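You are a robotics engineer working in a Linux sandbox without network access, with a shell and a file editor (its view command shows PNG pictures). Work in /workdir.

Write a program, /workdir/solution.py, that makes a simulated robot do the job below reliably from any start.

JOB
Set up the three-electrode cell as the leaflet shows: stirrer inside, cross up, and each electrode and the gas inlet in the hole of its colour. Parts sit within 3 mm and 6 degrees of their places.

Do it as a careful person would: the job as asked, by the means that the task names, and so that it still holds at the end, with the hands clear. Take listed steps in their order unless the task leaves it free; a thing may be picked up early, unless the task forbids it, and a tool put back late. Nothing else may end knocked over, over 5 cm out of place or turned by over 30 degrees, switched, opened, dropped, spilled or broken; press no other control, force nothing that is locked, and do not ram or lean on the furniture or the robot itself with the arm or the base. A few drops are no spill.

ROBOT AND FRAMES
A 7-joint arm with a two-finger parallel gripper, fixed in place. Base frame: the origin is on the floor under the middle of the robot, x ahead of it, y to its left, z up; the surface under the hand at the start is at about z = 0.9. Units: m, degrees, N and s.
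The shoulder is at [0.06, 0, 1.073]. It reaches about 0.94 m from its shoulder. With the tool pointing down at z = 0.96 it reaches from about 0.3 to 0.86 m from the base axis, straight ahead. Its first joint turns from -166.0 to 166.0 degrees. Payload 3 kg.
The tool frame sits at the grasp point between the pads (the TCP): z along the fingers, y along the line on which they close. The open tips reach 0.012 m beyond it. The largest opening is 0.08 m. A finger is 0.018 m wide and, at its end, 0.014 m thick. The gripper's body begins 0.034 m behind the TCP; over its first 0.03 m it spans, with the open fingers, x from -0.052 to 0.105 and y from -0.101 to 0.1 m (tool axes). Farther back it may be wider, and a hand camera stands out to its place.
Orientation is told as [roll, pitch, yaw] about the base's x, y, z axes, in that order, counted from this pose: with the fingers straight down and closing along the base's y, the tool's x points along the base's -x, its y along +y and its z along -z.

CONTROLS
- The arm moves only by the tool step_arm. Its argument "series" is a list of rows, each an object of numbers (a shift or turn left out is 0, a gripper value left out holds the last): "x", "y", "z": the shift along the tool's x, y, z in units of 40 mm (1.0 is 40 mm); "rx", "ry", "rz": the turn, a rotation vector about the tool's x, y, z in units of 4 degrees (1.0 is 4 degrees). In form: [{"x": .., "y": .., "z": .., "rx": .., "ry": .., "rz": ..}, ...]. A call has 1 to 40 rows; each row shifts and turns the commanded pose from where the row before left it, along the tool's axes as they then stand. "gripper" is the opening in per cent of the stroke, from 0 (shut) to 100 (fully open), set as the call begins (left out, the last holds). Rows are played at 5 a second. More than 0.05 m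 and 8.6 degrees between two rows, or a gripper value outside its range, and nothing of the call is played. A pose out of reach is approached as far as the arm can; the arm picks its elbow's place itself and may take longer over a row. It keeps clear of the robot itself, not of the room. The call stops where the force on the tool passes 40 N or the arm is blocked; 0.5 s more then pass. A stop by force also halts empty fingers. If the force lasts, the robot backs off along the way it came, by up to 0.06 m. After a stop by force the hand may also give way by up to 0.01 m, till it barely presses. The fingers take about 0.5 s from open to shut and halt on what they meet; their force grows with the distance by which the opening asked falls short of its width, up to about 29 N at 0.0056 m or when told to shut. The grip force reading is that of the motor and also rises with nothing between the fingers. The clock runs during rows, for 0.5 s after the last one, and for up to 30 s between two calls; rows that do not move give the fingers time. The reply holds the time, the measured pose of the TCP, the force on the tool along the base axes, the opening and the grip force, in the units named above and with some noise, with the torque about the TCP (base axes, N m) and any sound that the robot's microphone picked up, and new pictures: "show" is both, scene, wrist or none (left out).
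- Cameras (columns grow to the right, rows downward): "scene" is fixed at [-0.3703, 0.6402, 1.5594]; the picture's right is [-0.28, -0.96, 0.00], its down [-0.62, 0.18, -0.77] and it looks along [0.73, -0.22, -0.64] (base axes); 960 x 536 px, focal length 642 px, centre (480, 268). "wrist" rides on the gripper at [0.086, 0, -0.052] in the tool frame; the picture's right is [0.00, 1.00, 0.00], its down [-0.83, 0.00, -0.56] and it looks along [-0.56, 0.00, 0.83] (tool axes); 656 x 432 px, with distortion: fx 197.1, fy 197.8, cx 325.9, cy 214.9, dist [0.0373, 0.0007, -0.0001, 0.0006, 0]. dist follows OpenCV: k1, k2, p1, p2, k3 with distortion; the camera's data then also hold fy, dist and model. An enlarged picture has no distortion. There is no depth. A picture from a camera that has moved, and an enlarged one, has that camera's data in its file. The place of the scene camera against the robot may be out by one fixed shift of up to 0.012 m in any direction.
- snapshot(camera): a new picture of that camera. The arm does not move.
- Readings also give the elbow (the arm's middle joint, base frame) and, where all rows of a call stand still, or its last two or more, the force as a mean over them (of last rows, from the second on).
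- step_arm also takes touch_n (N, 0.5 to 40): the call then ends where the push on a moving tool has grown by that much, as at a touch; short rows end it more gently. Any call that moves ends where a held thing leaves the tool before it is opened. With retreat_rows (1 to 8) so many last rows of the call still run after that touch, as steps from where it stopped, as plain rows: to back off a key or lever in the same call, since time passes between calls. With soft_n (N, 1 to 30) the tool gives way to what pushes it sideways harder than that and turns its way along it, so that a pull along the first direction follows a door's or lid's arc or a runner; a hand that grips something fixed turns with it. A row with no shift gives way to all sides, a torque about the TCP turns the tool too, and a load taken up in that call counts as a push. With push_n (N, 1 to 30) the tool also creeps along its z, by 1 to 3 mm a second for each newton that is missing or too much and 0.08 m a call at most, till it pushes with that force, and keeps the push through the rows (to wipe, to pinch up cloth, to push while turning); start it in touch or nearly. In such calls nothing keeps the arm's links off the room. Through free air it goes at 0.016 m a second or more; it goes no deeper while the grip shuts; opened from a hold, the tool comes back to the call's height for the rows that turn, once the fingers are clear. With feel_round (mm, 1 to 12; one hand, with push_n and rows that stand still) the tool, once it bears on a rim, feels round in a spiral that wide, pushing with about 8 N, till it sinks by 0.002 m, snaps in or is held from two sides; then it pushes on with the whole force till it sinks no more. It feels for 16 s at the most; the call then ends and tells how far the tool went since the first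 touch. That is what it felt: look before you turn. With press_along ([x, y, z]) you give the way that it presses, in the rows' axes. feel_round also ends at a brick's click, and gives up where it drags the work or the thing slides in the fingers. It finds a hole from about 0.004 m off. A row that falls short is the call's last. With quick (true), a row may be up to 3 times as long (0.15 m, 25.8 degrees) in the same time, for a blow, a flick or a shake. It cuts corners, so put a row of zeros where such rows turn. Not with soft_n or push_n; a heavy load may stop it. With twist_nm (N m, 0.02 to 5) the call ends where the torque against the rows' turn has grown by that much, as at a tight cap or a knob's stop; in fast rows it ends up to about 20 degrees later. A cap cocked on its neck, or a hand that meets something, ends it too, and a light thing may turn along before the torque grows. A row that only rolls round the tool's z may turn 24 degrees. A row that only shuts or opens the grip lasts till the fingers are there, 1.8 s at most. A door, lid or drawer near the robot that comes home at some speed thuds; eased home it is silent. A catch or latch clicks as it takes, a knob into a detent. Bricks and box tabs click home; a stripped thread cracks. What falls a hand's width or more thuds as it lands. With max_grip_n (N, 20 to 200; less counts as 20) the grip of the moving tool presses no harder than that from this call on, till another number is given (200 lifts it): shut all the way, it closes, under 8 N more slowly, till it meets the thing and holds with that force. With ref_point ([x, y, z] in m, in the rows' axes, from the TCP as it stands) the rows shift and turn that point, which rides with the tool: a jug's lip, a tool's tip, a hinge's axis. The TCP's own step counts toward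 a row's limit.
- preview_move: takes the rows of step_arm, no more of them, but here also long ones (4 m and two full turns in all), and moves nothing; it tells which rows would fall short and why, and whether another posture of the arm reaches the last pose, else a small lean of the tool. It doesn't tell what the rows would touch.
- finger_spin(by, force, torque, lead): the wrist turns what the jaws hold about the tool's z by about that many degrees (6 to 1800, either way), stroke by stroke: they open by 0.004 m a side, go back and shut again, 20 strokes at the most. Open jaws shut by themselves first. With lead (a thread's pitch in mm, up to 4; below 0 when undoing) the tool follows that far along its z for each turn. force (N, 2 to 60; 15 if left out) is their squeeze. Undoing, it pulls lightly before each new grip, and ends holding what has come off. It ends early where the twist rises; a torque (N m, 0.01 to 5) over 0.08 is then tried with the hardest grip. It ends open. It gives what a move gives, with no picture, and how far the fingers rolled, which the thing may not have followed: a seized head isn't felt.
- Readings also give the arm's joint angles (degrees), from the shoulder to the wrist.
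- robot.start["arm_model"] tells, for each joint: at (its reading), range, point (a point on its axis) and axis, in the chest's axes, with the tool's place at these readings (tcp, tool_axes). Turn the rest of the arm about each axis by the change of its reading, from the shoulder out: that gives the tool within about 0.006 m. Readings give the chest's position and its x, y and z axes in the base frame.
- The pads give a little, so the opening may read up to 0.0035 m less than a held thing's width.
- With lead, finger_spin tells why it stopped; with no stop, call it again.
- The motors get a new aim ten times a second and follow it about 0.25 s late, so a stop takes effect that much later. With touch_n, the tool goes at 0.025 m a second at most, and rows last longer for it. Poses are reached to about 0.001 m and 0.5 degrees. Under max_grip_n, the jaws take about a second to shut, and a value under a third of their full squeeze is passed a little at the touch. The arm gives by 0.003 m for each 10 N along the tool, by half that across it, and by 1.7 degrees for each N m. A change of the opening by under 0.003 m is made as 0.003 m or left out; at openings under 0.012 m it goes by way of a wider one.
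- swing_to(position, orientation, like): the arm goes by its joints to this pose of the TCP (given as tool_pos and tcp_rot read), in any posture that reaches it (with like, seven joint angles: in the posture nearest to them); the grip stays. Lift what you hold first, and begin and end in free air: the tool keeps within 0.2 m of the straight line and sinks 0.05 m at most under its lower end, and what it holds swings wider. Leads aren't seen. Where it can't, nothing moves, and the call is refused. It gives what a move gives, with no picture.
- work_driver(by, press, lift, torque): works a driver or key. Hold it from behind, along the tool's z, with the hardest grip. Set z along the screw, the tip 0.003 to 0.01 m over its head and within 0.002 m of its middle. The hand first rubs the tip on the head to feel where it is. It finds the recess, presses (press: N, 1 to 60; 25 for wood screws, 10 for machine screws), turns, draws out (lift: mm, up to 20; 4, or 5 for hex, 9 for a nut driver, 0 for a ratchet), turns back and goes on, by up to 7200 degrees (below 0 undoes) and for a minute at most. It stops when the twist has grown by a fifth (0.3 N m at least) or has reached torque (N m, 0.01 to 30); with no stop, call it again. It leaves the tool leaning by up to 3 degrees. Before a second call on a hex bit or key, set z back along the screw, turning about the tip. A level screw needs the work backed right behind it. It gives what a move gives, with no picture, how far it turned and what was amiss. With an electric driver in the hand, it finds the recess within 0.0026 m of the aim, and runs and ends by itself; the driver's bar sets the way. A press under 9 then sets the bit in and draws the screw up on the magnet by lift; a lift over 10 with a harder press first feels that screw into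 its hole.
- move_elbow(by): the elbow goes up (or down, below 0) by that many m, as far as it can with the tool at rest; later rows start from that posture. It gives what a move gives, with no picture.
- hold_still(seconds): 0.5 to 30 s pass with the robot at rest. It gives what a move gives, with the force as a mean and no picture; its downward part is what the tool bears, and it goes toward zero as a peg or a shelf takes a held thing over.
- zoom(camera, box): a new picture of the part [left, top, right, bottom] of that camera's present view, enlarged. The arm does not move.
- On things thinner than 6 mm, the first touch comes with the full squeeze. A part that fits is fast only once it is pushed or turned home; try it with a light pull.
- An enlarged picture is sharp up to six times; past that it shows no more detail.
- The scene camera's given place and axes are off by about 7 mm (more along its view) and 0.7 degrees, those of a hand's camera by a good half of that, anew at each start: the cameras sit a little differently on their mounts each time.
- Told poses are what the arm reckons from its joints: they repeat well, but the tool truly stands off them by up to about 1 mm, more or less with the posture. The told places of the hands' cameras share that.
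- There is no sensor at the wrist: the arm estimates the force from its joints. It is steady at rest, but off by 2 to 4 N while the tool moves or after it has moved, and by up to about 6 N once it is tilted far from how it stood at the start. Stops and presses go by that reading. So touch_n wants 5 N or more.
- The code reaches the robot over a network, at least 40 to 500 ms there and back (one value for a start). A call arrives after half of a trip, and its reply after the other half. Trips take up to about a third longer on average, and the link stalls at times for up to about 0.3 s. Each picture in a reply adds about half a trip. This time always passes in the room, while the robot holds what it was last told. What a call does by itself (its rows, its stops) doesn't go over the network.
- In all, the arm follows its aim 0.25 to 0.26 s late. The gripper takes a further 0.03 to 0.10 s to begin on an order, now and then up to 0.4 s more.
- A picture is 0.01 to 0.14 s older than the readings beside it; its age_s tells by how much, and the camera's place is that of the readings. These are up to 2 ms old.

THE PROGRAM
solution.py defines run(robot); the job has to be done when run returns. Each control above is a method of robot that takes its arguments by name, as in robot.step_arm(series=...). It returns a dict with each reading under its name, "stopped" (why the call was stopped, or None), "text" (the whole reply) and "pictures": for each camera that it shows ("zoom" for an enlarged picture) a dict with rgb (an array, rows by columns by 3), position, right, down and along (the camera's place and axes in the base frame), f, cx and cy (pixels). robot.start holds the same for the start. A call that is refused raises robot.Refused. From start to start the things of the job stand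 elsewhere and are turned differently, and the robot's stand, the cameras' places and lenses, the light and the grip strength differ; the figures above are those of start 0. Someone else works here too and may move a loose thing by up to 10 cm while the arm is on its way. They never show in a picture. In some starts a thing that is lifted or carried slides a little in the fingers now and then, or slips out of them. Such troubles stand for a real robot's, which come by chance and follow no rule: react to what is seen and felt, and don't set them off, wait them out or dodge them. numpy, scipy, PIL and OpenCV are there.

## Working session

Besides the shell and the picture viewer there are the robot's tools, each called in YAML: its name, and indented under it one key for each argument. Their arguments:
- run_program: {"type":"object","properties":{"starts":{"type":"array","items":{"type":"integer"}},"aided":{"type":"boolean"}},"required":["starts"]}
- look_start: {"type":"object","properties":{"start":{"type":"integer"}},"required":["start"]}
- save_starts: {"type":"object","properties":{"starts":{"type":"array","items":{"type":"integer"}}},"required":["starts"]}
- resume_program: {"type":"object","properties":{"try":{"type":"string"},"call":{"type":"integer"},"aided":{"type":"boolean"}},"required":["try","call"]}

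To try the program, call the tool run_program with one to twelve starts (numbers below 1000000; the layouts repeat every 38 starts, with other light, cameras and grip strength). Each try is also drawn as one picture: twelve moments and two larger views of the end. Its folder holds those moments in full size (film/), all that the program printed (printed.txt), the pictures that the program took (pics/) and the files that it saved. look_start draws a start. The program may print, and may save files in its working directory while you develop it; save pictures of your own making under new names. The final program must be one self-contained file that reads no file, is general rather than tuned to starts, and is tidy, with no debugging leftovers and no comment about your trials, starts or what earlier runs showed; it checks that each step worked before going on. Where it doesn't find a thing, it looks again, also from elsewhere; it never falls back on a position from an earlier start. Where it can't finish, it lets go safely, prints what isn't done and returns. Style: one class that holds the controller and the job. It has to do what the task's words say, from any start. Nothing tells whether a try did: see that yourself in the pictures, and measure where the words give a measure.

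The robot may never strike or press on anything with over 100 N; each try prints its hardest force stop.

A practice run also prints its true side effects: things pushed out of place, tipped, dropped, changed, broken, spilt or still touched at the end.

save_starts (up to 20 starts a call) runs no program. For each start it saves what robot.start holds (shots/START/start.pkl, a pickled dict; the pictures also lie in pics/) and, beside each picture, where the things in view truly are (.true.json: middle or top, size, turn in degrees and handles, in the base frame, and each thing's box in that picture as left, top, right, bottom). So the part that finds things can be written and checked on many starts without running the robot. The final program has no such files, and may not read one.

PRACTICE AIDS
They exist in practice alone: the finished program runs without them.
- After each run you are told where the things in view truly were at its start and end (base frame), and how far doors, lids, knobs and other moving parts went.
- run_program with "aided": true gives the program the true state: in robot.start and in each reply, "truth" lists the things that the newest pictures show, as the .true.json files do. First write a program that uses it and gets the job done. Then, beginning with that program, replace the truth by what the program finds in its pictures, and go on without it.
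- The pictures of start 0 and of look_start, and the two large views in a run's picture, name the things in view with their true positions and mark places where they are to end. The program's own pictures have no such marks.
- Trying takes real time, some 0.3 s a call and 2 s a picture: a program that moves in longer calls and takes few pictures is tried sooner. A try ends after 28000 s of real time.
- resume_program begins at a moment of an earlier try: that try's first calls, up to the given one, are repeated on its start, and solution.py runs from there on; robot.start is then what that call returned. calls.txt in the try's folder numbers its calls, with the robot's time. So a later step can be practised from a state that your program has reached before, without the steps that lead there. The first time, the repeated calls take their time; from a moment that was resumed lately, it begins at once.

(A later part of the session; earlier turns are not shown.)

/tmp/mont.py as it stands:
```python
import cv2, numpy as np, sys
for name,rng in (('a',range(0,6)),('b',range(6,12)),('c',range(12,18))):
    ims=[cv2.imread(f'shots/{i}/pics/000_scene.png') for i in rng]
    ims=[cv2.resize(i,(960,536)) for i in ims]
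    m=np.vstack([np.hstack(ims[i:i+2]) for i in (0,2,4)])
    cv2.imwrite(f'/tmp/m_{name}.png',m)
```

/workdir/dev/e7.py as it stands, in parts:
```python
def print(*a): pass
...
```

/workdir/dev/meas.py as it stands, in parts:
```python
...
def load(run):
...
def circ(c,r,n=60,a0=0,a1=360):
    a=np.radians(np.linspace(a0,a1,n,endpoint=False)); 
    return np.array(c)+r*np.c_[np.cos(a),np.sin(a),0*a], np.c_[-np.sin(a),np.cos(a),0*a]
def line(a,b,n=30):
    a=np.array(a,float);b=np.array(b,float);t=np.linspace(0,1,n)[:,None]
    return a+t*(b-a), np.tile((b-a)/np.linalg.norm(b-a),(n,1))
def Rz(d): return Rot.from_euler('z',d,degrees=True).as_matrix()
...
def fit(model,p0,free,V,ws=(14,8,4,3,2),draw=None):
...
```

View /tmp/m.png

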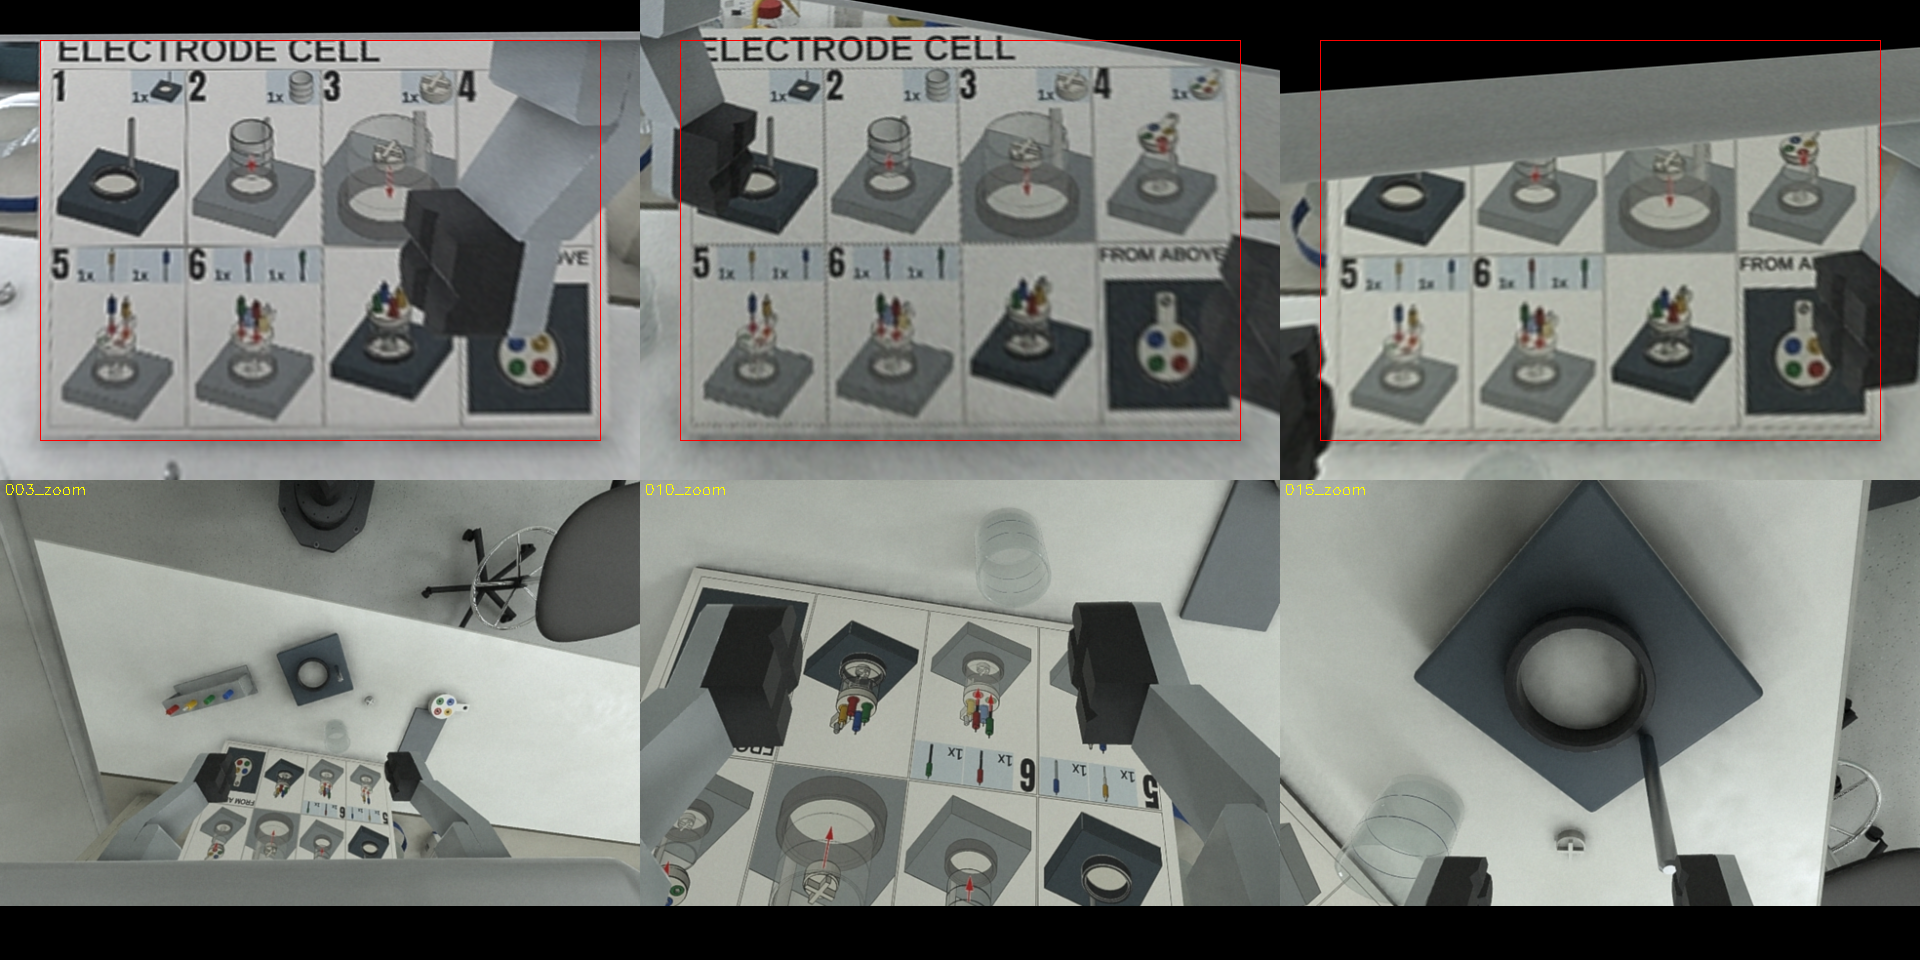

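```bash
cd /workdir/dev; cat > m5.py <<'EOF'
from meas import *
import sys
hs=['h0','h1','h2','h3','h4','h5']
MP=np.array([0.0864,0,-0.0527]); MA=np.array([[0,1,0],[-0.82696,0,-0.56224],[-0.56224,0,0.82696]])
def side(P,T,c,eye,s,m=0.15):
    n=P-c; n[:,2]=0; n/=np.linalg.norm(n,axis=1)[:,None]; d=eye-P; d/=np.linalg.norm(d,axis=1)[:,None]
    k=(n*d).sum(1)*s>m-0.1; return k
out={}
for s in [int(a) for a in sys.argv[2:]]:
    V=list(load(f'../runs/010_start{s}').values()); t=V[-1]['truth']['cell stand']
    if sys.argv[1]=='tool':
        for v in V: v['C']=v['p']+v['R']@MP; v['A']=MA@v['R'].T
    c=np.array(t['centre'])-Rz(t['yaw'])@[0,0.007,0]
    p=dict(x=c[0]*1000,y=c[1]*1000,yaw=t['yaw'],zf=930,ri=30,zc=940,zt=942,ro=36,bx=61.5,b0=-57.5,b1=71.5,zb=929,rf=30,h2=0)
    keep={}
    def stand(p,mode=2):
        out=[]; R=Rz(p['yaw']); o=np.array([p['x'],p['y'],0])/1000
        for vi in (6,7,8):
            eye=V[vi]['C']
            for j,(r,z,sd,kind) in enumerate(((p['rf'],p['zf'],-1,'+'),(p['ri'],p['zc'],1,'+'),(p['ro'],p['zt'],-1,'edge'))[:2+(mode==2)]):
                P,T=circ(o+[0,0,z/1000],r/1000,90); k=keep.setdefault((vi,j),side(P,T,o,eye,sd))
                if k.any(): out.append((vi,(P[k],T[k]),kind))
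            q=[o+R@np.array(a)/1000 for a in ((-p['bx'],p['b0'],p['zb']),(p['bx'],p['b0'],p['zb']),(p['bx'],p['b1'],p['zb']),(-p['bx'],p['b1'],p['zb']))]
            for j in range(4):
                a,b=q[j],q[(j+1)%4]; n=np.cross(b-a,[0,0,1]); n/=np.linalg.norm(n)
                if keep.setdefault((vi,'e',j),n@(eye-a)<-0.003): out.append((vi,line(a+(b-a)*.06,b-(b-a)*.06,30),'-'))
        return out
    import io,contextlib
    with contextlib.redirect_stdout(io.StringIO()):
        p=fit(lambda p:stand(p,1),p,['x','y','yaw','h0','h1','h2'],V,ws=(30,20,10,6))
    p=fit(stand,p,[k for k in p if k not in('zf','rf','h0','h1','h2')]+['rf']+hs,V,ws=(6,4,3,2),draw='/tmp/m.png')
    print('   ',s,(c*1000).round(1)[:2],t['yaw'])
    out[s]=p
pickle.dump(out,open('p5.pkl','wb'))
EOF
python3 m5.py cam 1 3 4 5 6 13 | sed "s/'//g;s/: /=/g;s/,//g"; python3 m5.py tool 1 3 13 | sed "s/'//g;s/: /=/g;s/,//g"
```

```text
med 0.17 inl 0.9 {x=416.69 y=513.42 yaw=-68.42 ri=29.21 zc=941.97 zt=942.64 ro=35.09 bx=61.22 b0=-57.32 b1=71.24 zb=927.34 rf=29.15 h0=39.46 h1=9.19 h2=16.78 h3=2.86 h4=297.32 h5=-433.92}
    1 [418.7 509.5] -38.0
med 0.16 inl 0.9 {x=445.6 y=488.03 yaw=138.43 ri=29.25 zc=942.25 zt=942.8 ro=35.02 bx=61.44 b0=-57.2 b1=71.46 zb=927.76 rf=29.3 h0=-5.11 h1=-5.37 h2=-7.09 h3=1.41 h4=-17.8 h5=26.49}
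    3 [445.9 488. ] 136.0
med 0.13 inl 0.91 {x=258.73 y=532.56 yaw=24.11 ri=29.29 zc=942.2 zt=943.02 ro=35.13 bx=61.49 b0=-57.46 b1=71.57 zb=927.96 rf=29.36 h0=-3.52 h1=1.18 h2=3.35 h3=-4.69 h4=-56.25 h5=70.71}
    4 [258.3 532.4] 19.0
med 0.14 inl 0.91 {x=427.67 y=487.72 yaw=-75.11 ri=29.09 zc=942.76 zt=943.35 ro=34.72 bx=61.2 b0=-57.08 b1=70.99 zb=927.63 rf=29.12 h0=0.83 h1=-1.14 h2=3.74 h3=4.72 h4=15.56 h5=-19.79}
    5 [427.3 488.1] -74.0
med 0.58 inl 0.54 {x=295.22 y=536.03 yaw=148.84 ri=29.58 zc=944.48 zt=942.9 ro=36.06 bx=61.42 b0=-57.47 b1=71.5 zb=927.57 rf=30.1 h0=33.96 h1=3.86 h2=10.93 h3=4.98 h4=222.61 h5=-344.2}
    6 [293.  535.9] 172.0
med 0.15 inl 0.91 {x=402.82 y=508.42 yaw=88.33 ri=29.37 zc=942.7 zt=943.11 ro=35.07 bx=61.63 b0=-57.48 b1=71.68 zb=927.48 rf=29.37 h0=-17.12 h1=0.99 h2=-4.73 h3=-0.16 h4=-138.47 h5=192.39}
    13 [403.7 507.1] 74.0
med 0.13 inl 0.94 {x=420.44 y=508.5 yaw=-19.0 ri=29.42 zc=942.52 zt=943.17 ro=35.16 bx=61.73 b0=-57.8 b1=71.74 zb=927.51 rf=29.36 h0=-27.35 h1=5.02 h2=11.57 h3=5.56 h4=-186.67 h5=280.35}
    1 [418.7 509.5] -38.0
med 0.18 inl 0.91 {x=445.51 y=488.66 yaw=139.05 ri=29.27 zc=941.95 zt=942.75 ro=35.11 bx=61.61 b0=-57.56 b1=71.77 zb=927.43 rf=29.35 h0=-5.96 h1=-5.1 h2=-7.63 h3=0.82 h4=-22.69 h5=35.83}
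    3 [445.9 488. ] 136.0
med 0.15 inl 0.91 {x=402.1 y=505.85 yaw=64.19 ri=29.12 zc=941.91 zt=942.95 ro=34.72 bx=61.16 b0=-57.09 b1=71.02 zb=927.57 rf=29.06 h0=21.8 h1=0.05 h2=-2.42 h3=5.71 h4=103.32 h5=-154.41}
    13 [403.7 507.1] 74.0
```

View /tmp/m.png

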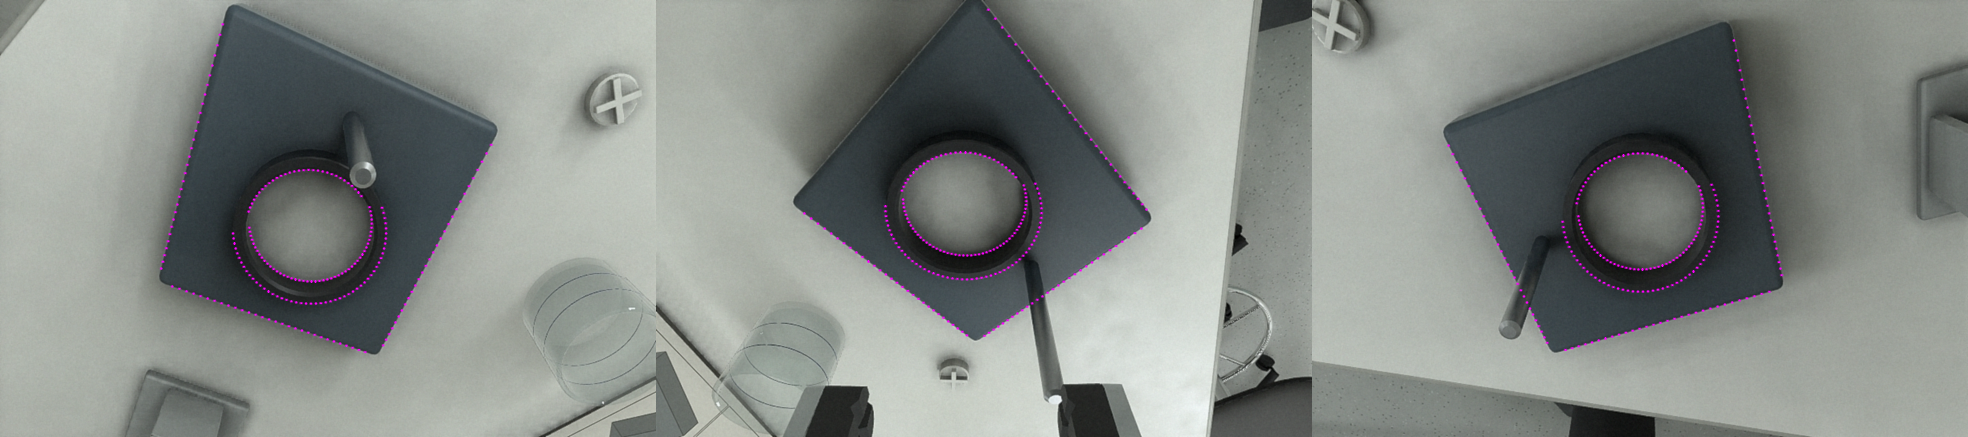

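```bash
cd /workdir; ls; ls dev runs; cat dev/base.py; cat dev/meas.py; cat dev/e7.py
```

```text
dev
pics
runs
shots
solution.py
start0
dev:
base.py
e1.py
e2.py
e3.py
e4.py
e5.py
e6.py
e7.py
m1.py
m2.py
m3.py
m4.py
m5.py
meas.py
mont.py
p1.pkl
p2.pkl
p5.pkl
zm.sh

runs:
002_start0
003_start0
004_start0
005_start0
006_start0
007_start0
008_start0
009_start0
009_start1
010_start1
010_start12
010_start13
010_start15
010_start2
010_start3
010_start4
010_start5
010_start6
010_start7
010_start8
010_start9
import numpy as np, cv2, pickle, time
from scipy.spatial.transform import Rotation as Rot
R0=np.diag([-1.,1.,-1.])
def ori(roll,pitch,yaw): return Rot.from_euler('xyz',[roll,pitch,yaw],degrees=True).as_matrix()@R0
class B:
    def __init__(s,robot):
        s.r=robot; s.log=[]; s.take(robot.start); s.cp=s.p.copy(); s.cR=s.R.copy()
        s.truth={t['name']:t for t in robot.start.get('truth',[])}
    def take(s,r):
        s.last=r
        if 'tool_pos' in r:
            s.p=np.array(r['tool_pos']); s.R=ori(*r['tcp_rot'])
        for t in r.get('truth',[]):
            if hasattr(s,'truth'): s.truth[t['name']]=t
        return r
    def rows(s,p,R,step=0.045,ang=8.0,frm=None):
        p0,Ra=frm or (s.p,s.R)
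        rv=Rot.from_matrix(Ra.T@R).as_rotvec(); d=np.array(p)-p0
        n=max(1,int(np.ceil(max(np.linalg.norm(d)/step,np.degrees(np.linalg.norm(rv))/ang))))
        out=[]
        for i in range(n):
            Ri=Ra@Rot.from_rotvec(rv*i/n).as_matrix()
            t=Ri.T@d/n/0.04; w=np.degrees(rv)/n/4
            out.append(dict(x=t[0],y=t[1],z=t[2],rx=w[0],ry=w[1],rz=w[2]))
        return [{k:float(v) for k,v in o.items()} for o in out]
    def go(s,p,R=None,step=0.045,hold=1,**kw):
        R=s.cR if R is None else R
        rows=s.rows(p,R,step)+[{'x':0.0}]*hold
        for i in range(0,len(rows),40):
            r=s.take(s.r.step_arm(series=rows[i:i+40],**kw))
            if r['stopped']: break
        s.cp=np.array(p,float); s.cR=R
        e=(s.p-s.cp)*1000; ea=np.degrees(Rot.from_matrix(s.R@R.T).as_rotvec())
        print('go',np.round(p,4),'err',e.round(1),ea.round(1),'F',r['force'],'w',r['grip_width'],r['finger_force'],'t',r['t'],(r['stopped'] or '')[:60])
        if 'sound' in r['text'] or 'heard' in r['text'] or r['stopped']: print([l for l in r['text'].split('\n') if not l.startswith(('t:','tool_pos','tcp_rot','force','ft_','grip_w','finger_f','joint','elbow','chest','stopped in'))])
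        return r
    def grip(s,w,**kw):
        r=s.take(s.r.step_arm(series=[{'x':0.0}]*3,gripper=float(np.clip(w/0.08*100,0,100)),**kw))
        print('grip',w,r['grip_width'],r['finger_force'],r['force'],r['stopped'] or '')
        return r
    def snap(s,cam,tag=''):
        r=s.r.snapshot(camera=cam); pic=r['pictures'][cam]; s.take(r)
        s.keep(tag,cam,pic); return pic
    def keep(s,tag,cam,pic):
        d={k:v for k,v in pic.items() if k!='rgb'}; d.update(tag=tag,cam=cam,p=s.p.copy(),R=s.R.copy(),truth=dict(s.truth))
        s.log.append(d); pickle.dump(s.log,open('log.pkl','wb'))
    def zoom_at(s,cam,X,z,tag=''):
        if cam=='wrist':
            C=s.p+s.R@np.array([0.086,0,-0.052]); A=s.R@np.array([[0,1,0],[-0.8266,0,-0.5627],[-0.5627,0,0.8266]]).T
            q=A.T@(np.array(X)-C); u=q[:2]/q[2]; r2=u@u; u=u*(1+0.0373*r2+0.0007*r2*r2); uv=u*197.4+[325.9,214.9]; W,H=656,432
        else:
            c=s.r.start['pictures']['scene'] if 'scene' in s.r.start.get('pictures',{}) else s.scene
            q=np.array([c['right'],c['down'],c['along']])@(np.array(X)-c['position']); uv=q[:2]/q[2]*c['f']+[c['cx'],c['cy']]; W,H=960,536
        w,h=W/z/2,H/z/2
        uv=np.clip(uv,[w,h],[W-w,H-h])
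        r=s.r.zoom(camera=cam,box=[float(uv[0]-w),float(uv[1]-h),float(uv[0]+w),float(uv[1]+h)])
        pic=r['pictures']['zoom']; s.keep(tag,cam,pic); return pic
    def view(s,X,dist,yaw,pitch=0):
        R=ori(0,pitch,yaw); al=R@np.array([-0.5627,0,0.8266])
        return np.array(X)-al*dist-R@np.array([0.086,0,-0.052]),R
import numpy as np, cv2, pickle, glob
from scipy.spatial.transform import Rotation as Rot
from scipy.optimize import least_squares
from scipy.ndimage import map_coordinates, gaussian_filter
def load(run):
    log=pickle.load(open(glob.glob(f'{run}/**/log.pkl',recursive=True)[0],'rb'))
    fs=sorted(f for f in glob.glob(f'{run}/pics/*.png') if '/000_' not in f)
    assert len(fs)==len(log),(len(fs),len(log))
    for d,f in zip(log,fs):
        d['file']=f; d['rgb']=cv2.imread(f)[:,:,::-1].astype(np.float32); d['A']=np.array([d['right'],d['down'],d['along']]); d['C']=np.array(d['position'])
        u,_,vt=np.linalg.svd(d['A']); d['A']=u@vt
        d['sm']=cv2.GaussianBlur(d['rgb'],(0,0),0.8)
    return {int(d['file'].split('/')[-1][:3]):d for d in log}
def proj(v,X,h=np.zeros(6)):
    q=(np.asarray(X)-v['C'])@v['A'].T-h[:3]
    q=q@Rot.from_rotvec(h[3:6]).as_matrix().T
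    return q[...,:2]/q[...,2:]*v['f']+[v['cx']-0.5,v['cy']-0.5]
def circ(c,r,n=60,a0=0,a1=360):
    a=np.radians(np.linspace(a0,a1,n,endpoint=False)); 
    return np.array(c)+r*np.c_[np.cos(a),np.sin(a),0*a], np.c_[-np.sin(a),np.cos(a),0*a]
def line(a,b,n=30):
    a=np.array(a,float);b=np.array(b,float);t=np.linspace(0,1,n)[:,None]
    return a+t*(b-a), np.tile((b-a)/np.linalg.norm(b-a),(n,1))
def Rz(d): return Rot.from_euler('z',d,degrees=True).as_matrix()
def search(v,uv,nr,w,kind):
    s=np.arange(-w-1,w+1.01,0.5); P=uv[:,None]+nr[:,None]*s[None,:,None]
    I=np.stack([map_coordinates(v['sm'][:,:,c],[P[...,1],P[...,0]],order=1,mode='nearest') for c in range(3)],-1)
    if kind=='ridge':
        g=I.mean(-1); G=np.zeros_like(g); G[:,4:-4]=(g[:,8:]+g[:,:-8])/2-g[:,4:-4]
    else:
        G=np.zeros(I.shape[:2]); D=I[:,2:]-I[:,:-2]
        G[:,1:-1]=np.linalg.norm(D,axis=-1) if kind=='edge' else (D.mean(-1)*(1 if kind=='+' else -1))
    k=np.clip(G[:,1:-1].argmax(1)+1,2,len(s)-3); i=np.arange(len(k))
    a,b,c=G[i,k-1],G[i,k],G[i,k+1]; den=a-2*b+c
    off=np.clip(0.5*(a-c)/np.minimum(den,-1e-6),-1,1)
    H,W=v['sm'].shape[:2]
    ok=(b>1.5)&(uv[:,0]>3)&(uv[:,0]<W-3)&(uv[:,1]>3)&(uv[:,1]<H-3)
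    return uv+nr*(s[k]+off*0.5)[:,None],ok
def fit(model,p0,free,V,ws=(14,8,4,3,2),draw=None):
    p=dict(p0)
    def H(p): return np.array([p.get(k,0) for k in ('h0','h1','h2','h3','h4','h5')])/1000
    for w in ws:
        obs=[]
        for (vi,(X,T),kind) in model(p):
            uv=proj(V[vi],X,H(p)); t=proj(V[vi],X+T*1e-4,H(p))-uv; t/=np.linalg.norm(t,axis=1)[:,None]; nr=np.c_[t[:,1],-t[:,0]]
            e,ok=search(V[vi],uv,nr,w,kind); obs.append((e,nr,ok))
        def res(x):
            q=dict(p); q.update(zip(free,x))
            return np.concatenate([(((proj(V[vi],X,H(q))-e)*nr).sum(1))[ok] for (vi,(X,T),k),(e,nr,ok) in zip(model(q),obs)])
        r=least_squares(res,[p.get(k,0) for k in free],loss='cauchy',f_scale=max(0.4,w/6),x_scale='jac'); p.update(zip(free,r.x))
    print('med',np.median(abs(r.fun)).round(2),'inl',(abs(r.fun)<1).mean().round(2),{k:round(float(p[k]),2) for k in free})
    if draw:
        ims={}
        for (vi,(X,T),kind) in model(p):
            im=ims.setdefault(vi,V[vi]['rgb'][:,:,::-1].astype(np.uint8).copy())
            for u in proj(V[vi],X,H(p)): cv2.circle(im,(int(u[0]*16),int(u[1]*16)),10,(255,0,255),-1,cv2.LINE_AA,4)
        from mont import mont
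        mont(list(ims.values()),draw,min(3,len(ims)))
    return p
def print(*a): pass
def run(robot):
    b=B(robot); T=b.truth
    st=np.array(T['cell stand']['centre']); az=np.degrees(np.arctan2(st[1],st[0]-0.06))
    def pol(r,a,z,lat=0): 
        a=np.radians(a); return np.array([0.06+r*np.cos(a)-lat*np.sin(a),r*np.sin(a)+lat*np.cos(a),z])
    b.go([b.p[0],b.p[1],1.25])
    R=Rot.from_euler('z',az,degrees=True).as_matrix()@ori(0,12,0)
    b.go(pol(0.49,az,1.33)-R@[0.0864,0,-0.0527],R,hold=2)
    r=robot.zoom(camera='wrist',box=[0,0,656,432]); b.take(r); b.keep('wide','wrist',r['pictures']['zoom'])
    for rr in (0.46,0.74):
        for lat in (-0.22,0.22): b.zoom_at('wrist',pol(rr,az,0.9,lat),2.6,'tile')
    b.grip(0.05); b.zoom_at('wrist',b.p,3,'fingers'); b.log[-1]['w']=b.last['grip_width']
    for rel,z in ((-50,1.13),(65,1.05),(180,1.13)):
        b.go([st[0],st[1],z],ori(0,0,az+rel),hold=2)
        pic=b.zoom_at('wrist',st-[0,0,0.02],2.8 if z>1.1 else 2.0,'stand'); b.log[-1]['w']=b.last['grip_width']
    pickle.dump(b.log,open('log.pkl','wb'))
```

View /workdir/start0/pics/000_scene.png

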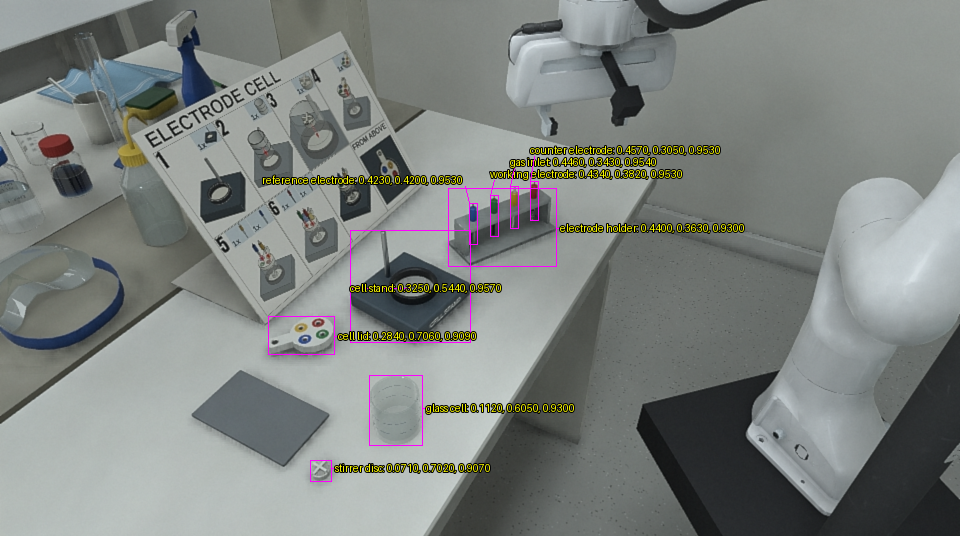

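```bash
cd /workdir; cat dev/zm.sh dev/mont.py; ls runs/010_start1/pics; python3 - <<'E'
import sys; sys.path.insert(0,'dev')
import cv2,glob,numpy as np
ims=[]
for k in (1,2,3,4,5,6,7,8,9,12,13,15):
    f=sorted(f for f in glob.glob(f'runs/010_start{k}/pics/*.png') if '/000_' not in f)[0]
    im=cv2.imread(f); cv2.putText(im,str(k),(5,25),0,0.9,(0,0,255),2); ims.append(im)
M=np.vstack([np.hstack(ims[i:i+3]) for i in range(0,12,3)])
cv2.imwrite('/tmp/m.png',M)
E
```

```text
#!/bin/bash
# zm.sh run cols width [from [count]]
d=$(ls -d /workdir/runs/$1*); n=$(ls $d/pics | grep zoom.png | cut -d_ -f1 | tail -n +${4:-1} | head -${5:-24} | tr '\n' ' '); echo $n; python3 /workdir/dev/mont.py $d $2 $3 $n
import cv2, numpy as np, sys
def mont(files,out,cols=3,w=656,h=437):
    ims=[]
    for f in files:
        im=cv2.imread(f) if isinstance(f,str) else f
        s=min(w/im.shape[1],h/im.shape[0]); im=cv2.resize(im,None,fx=s,fy=s,interpolation=cv2.INTER_AREA if s<1 else cv2.INTER_CUBIC)
        c=np.zeros((h,w,3),np.uint8); c[:im.shape[0],:im.shape[1]]=im[:h,:w]
        if isinstance(f,str): cv2.putText(c,f.split('/')[-1][:-4],(4,14),0,0.5,(0,255,255),1)
        ims.append(c)
    while len(ims)%cols: ims.append(np.zeros((h,w,3),np.uint8))
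    cv2.imwrite(out,np.vstack([np.hstack(ims[i:i+cols]) for i in range(0,len(ims),cols)]))
if __name__=='__main__':
    import glob
    d=sys.argv[1]; cols=int(sys.argv[2]); w=int(sys.argv[3])
    fs=[glob.glob(f'{d}/pics/{int(n):03d}_*.png')[0] for n in sys.argv[4:]]
    mont(fs,'/tmp/m.png',cols,w,w*2//3)
000_scene.json
000_scene.png
000_wrist.json
000_wrist.png
003_zoom.json
003_zoom.png
004_zoom.json
004_zoom.png
005_zoom.json
005_zoom.png
006_zoom.json
006_zoom.png
007_zoom.json
007_zoom.png
010_zoom.json
010_zoom.png
012_zoom.json
012_zoom.png
015_zoom.json
015_zoom.png
017_zoom.json
017_zoom.png
```

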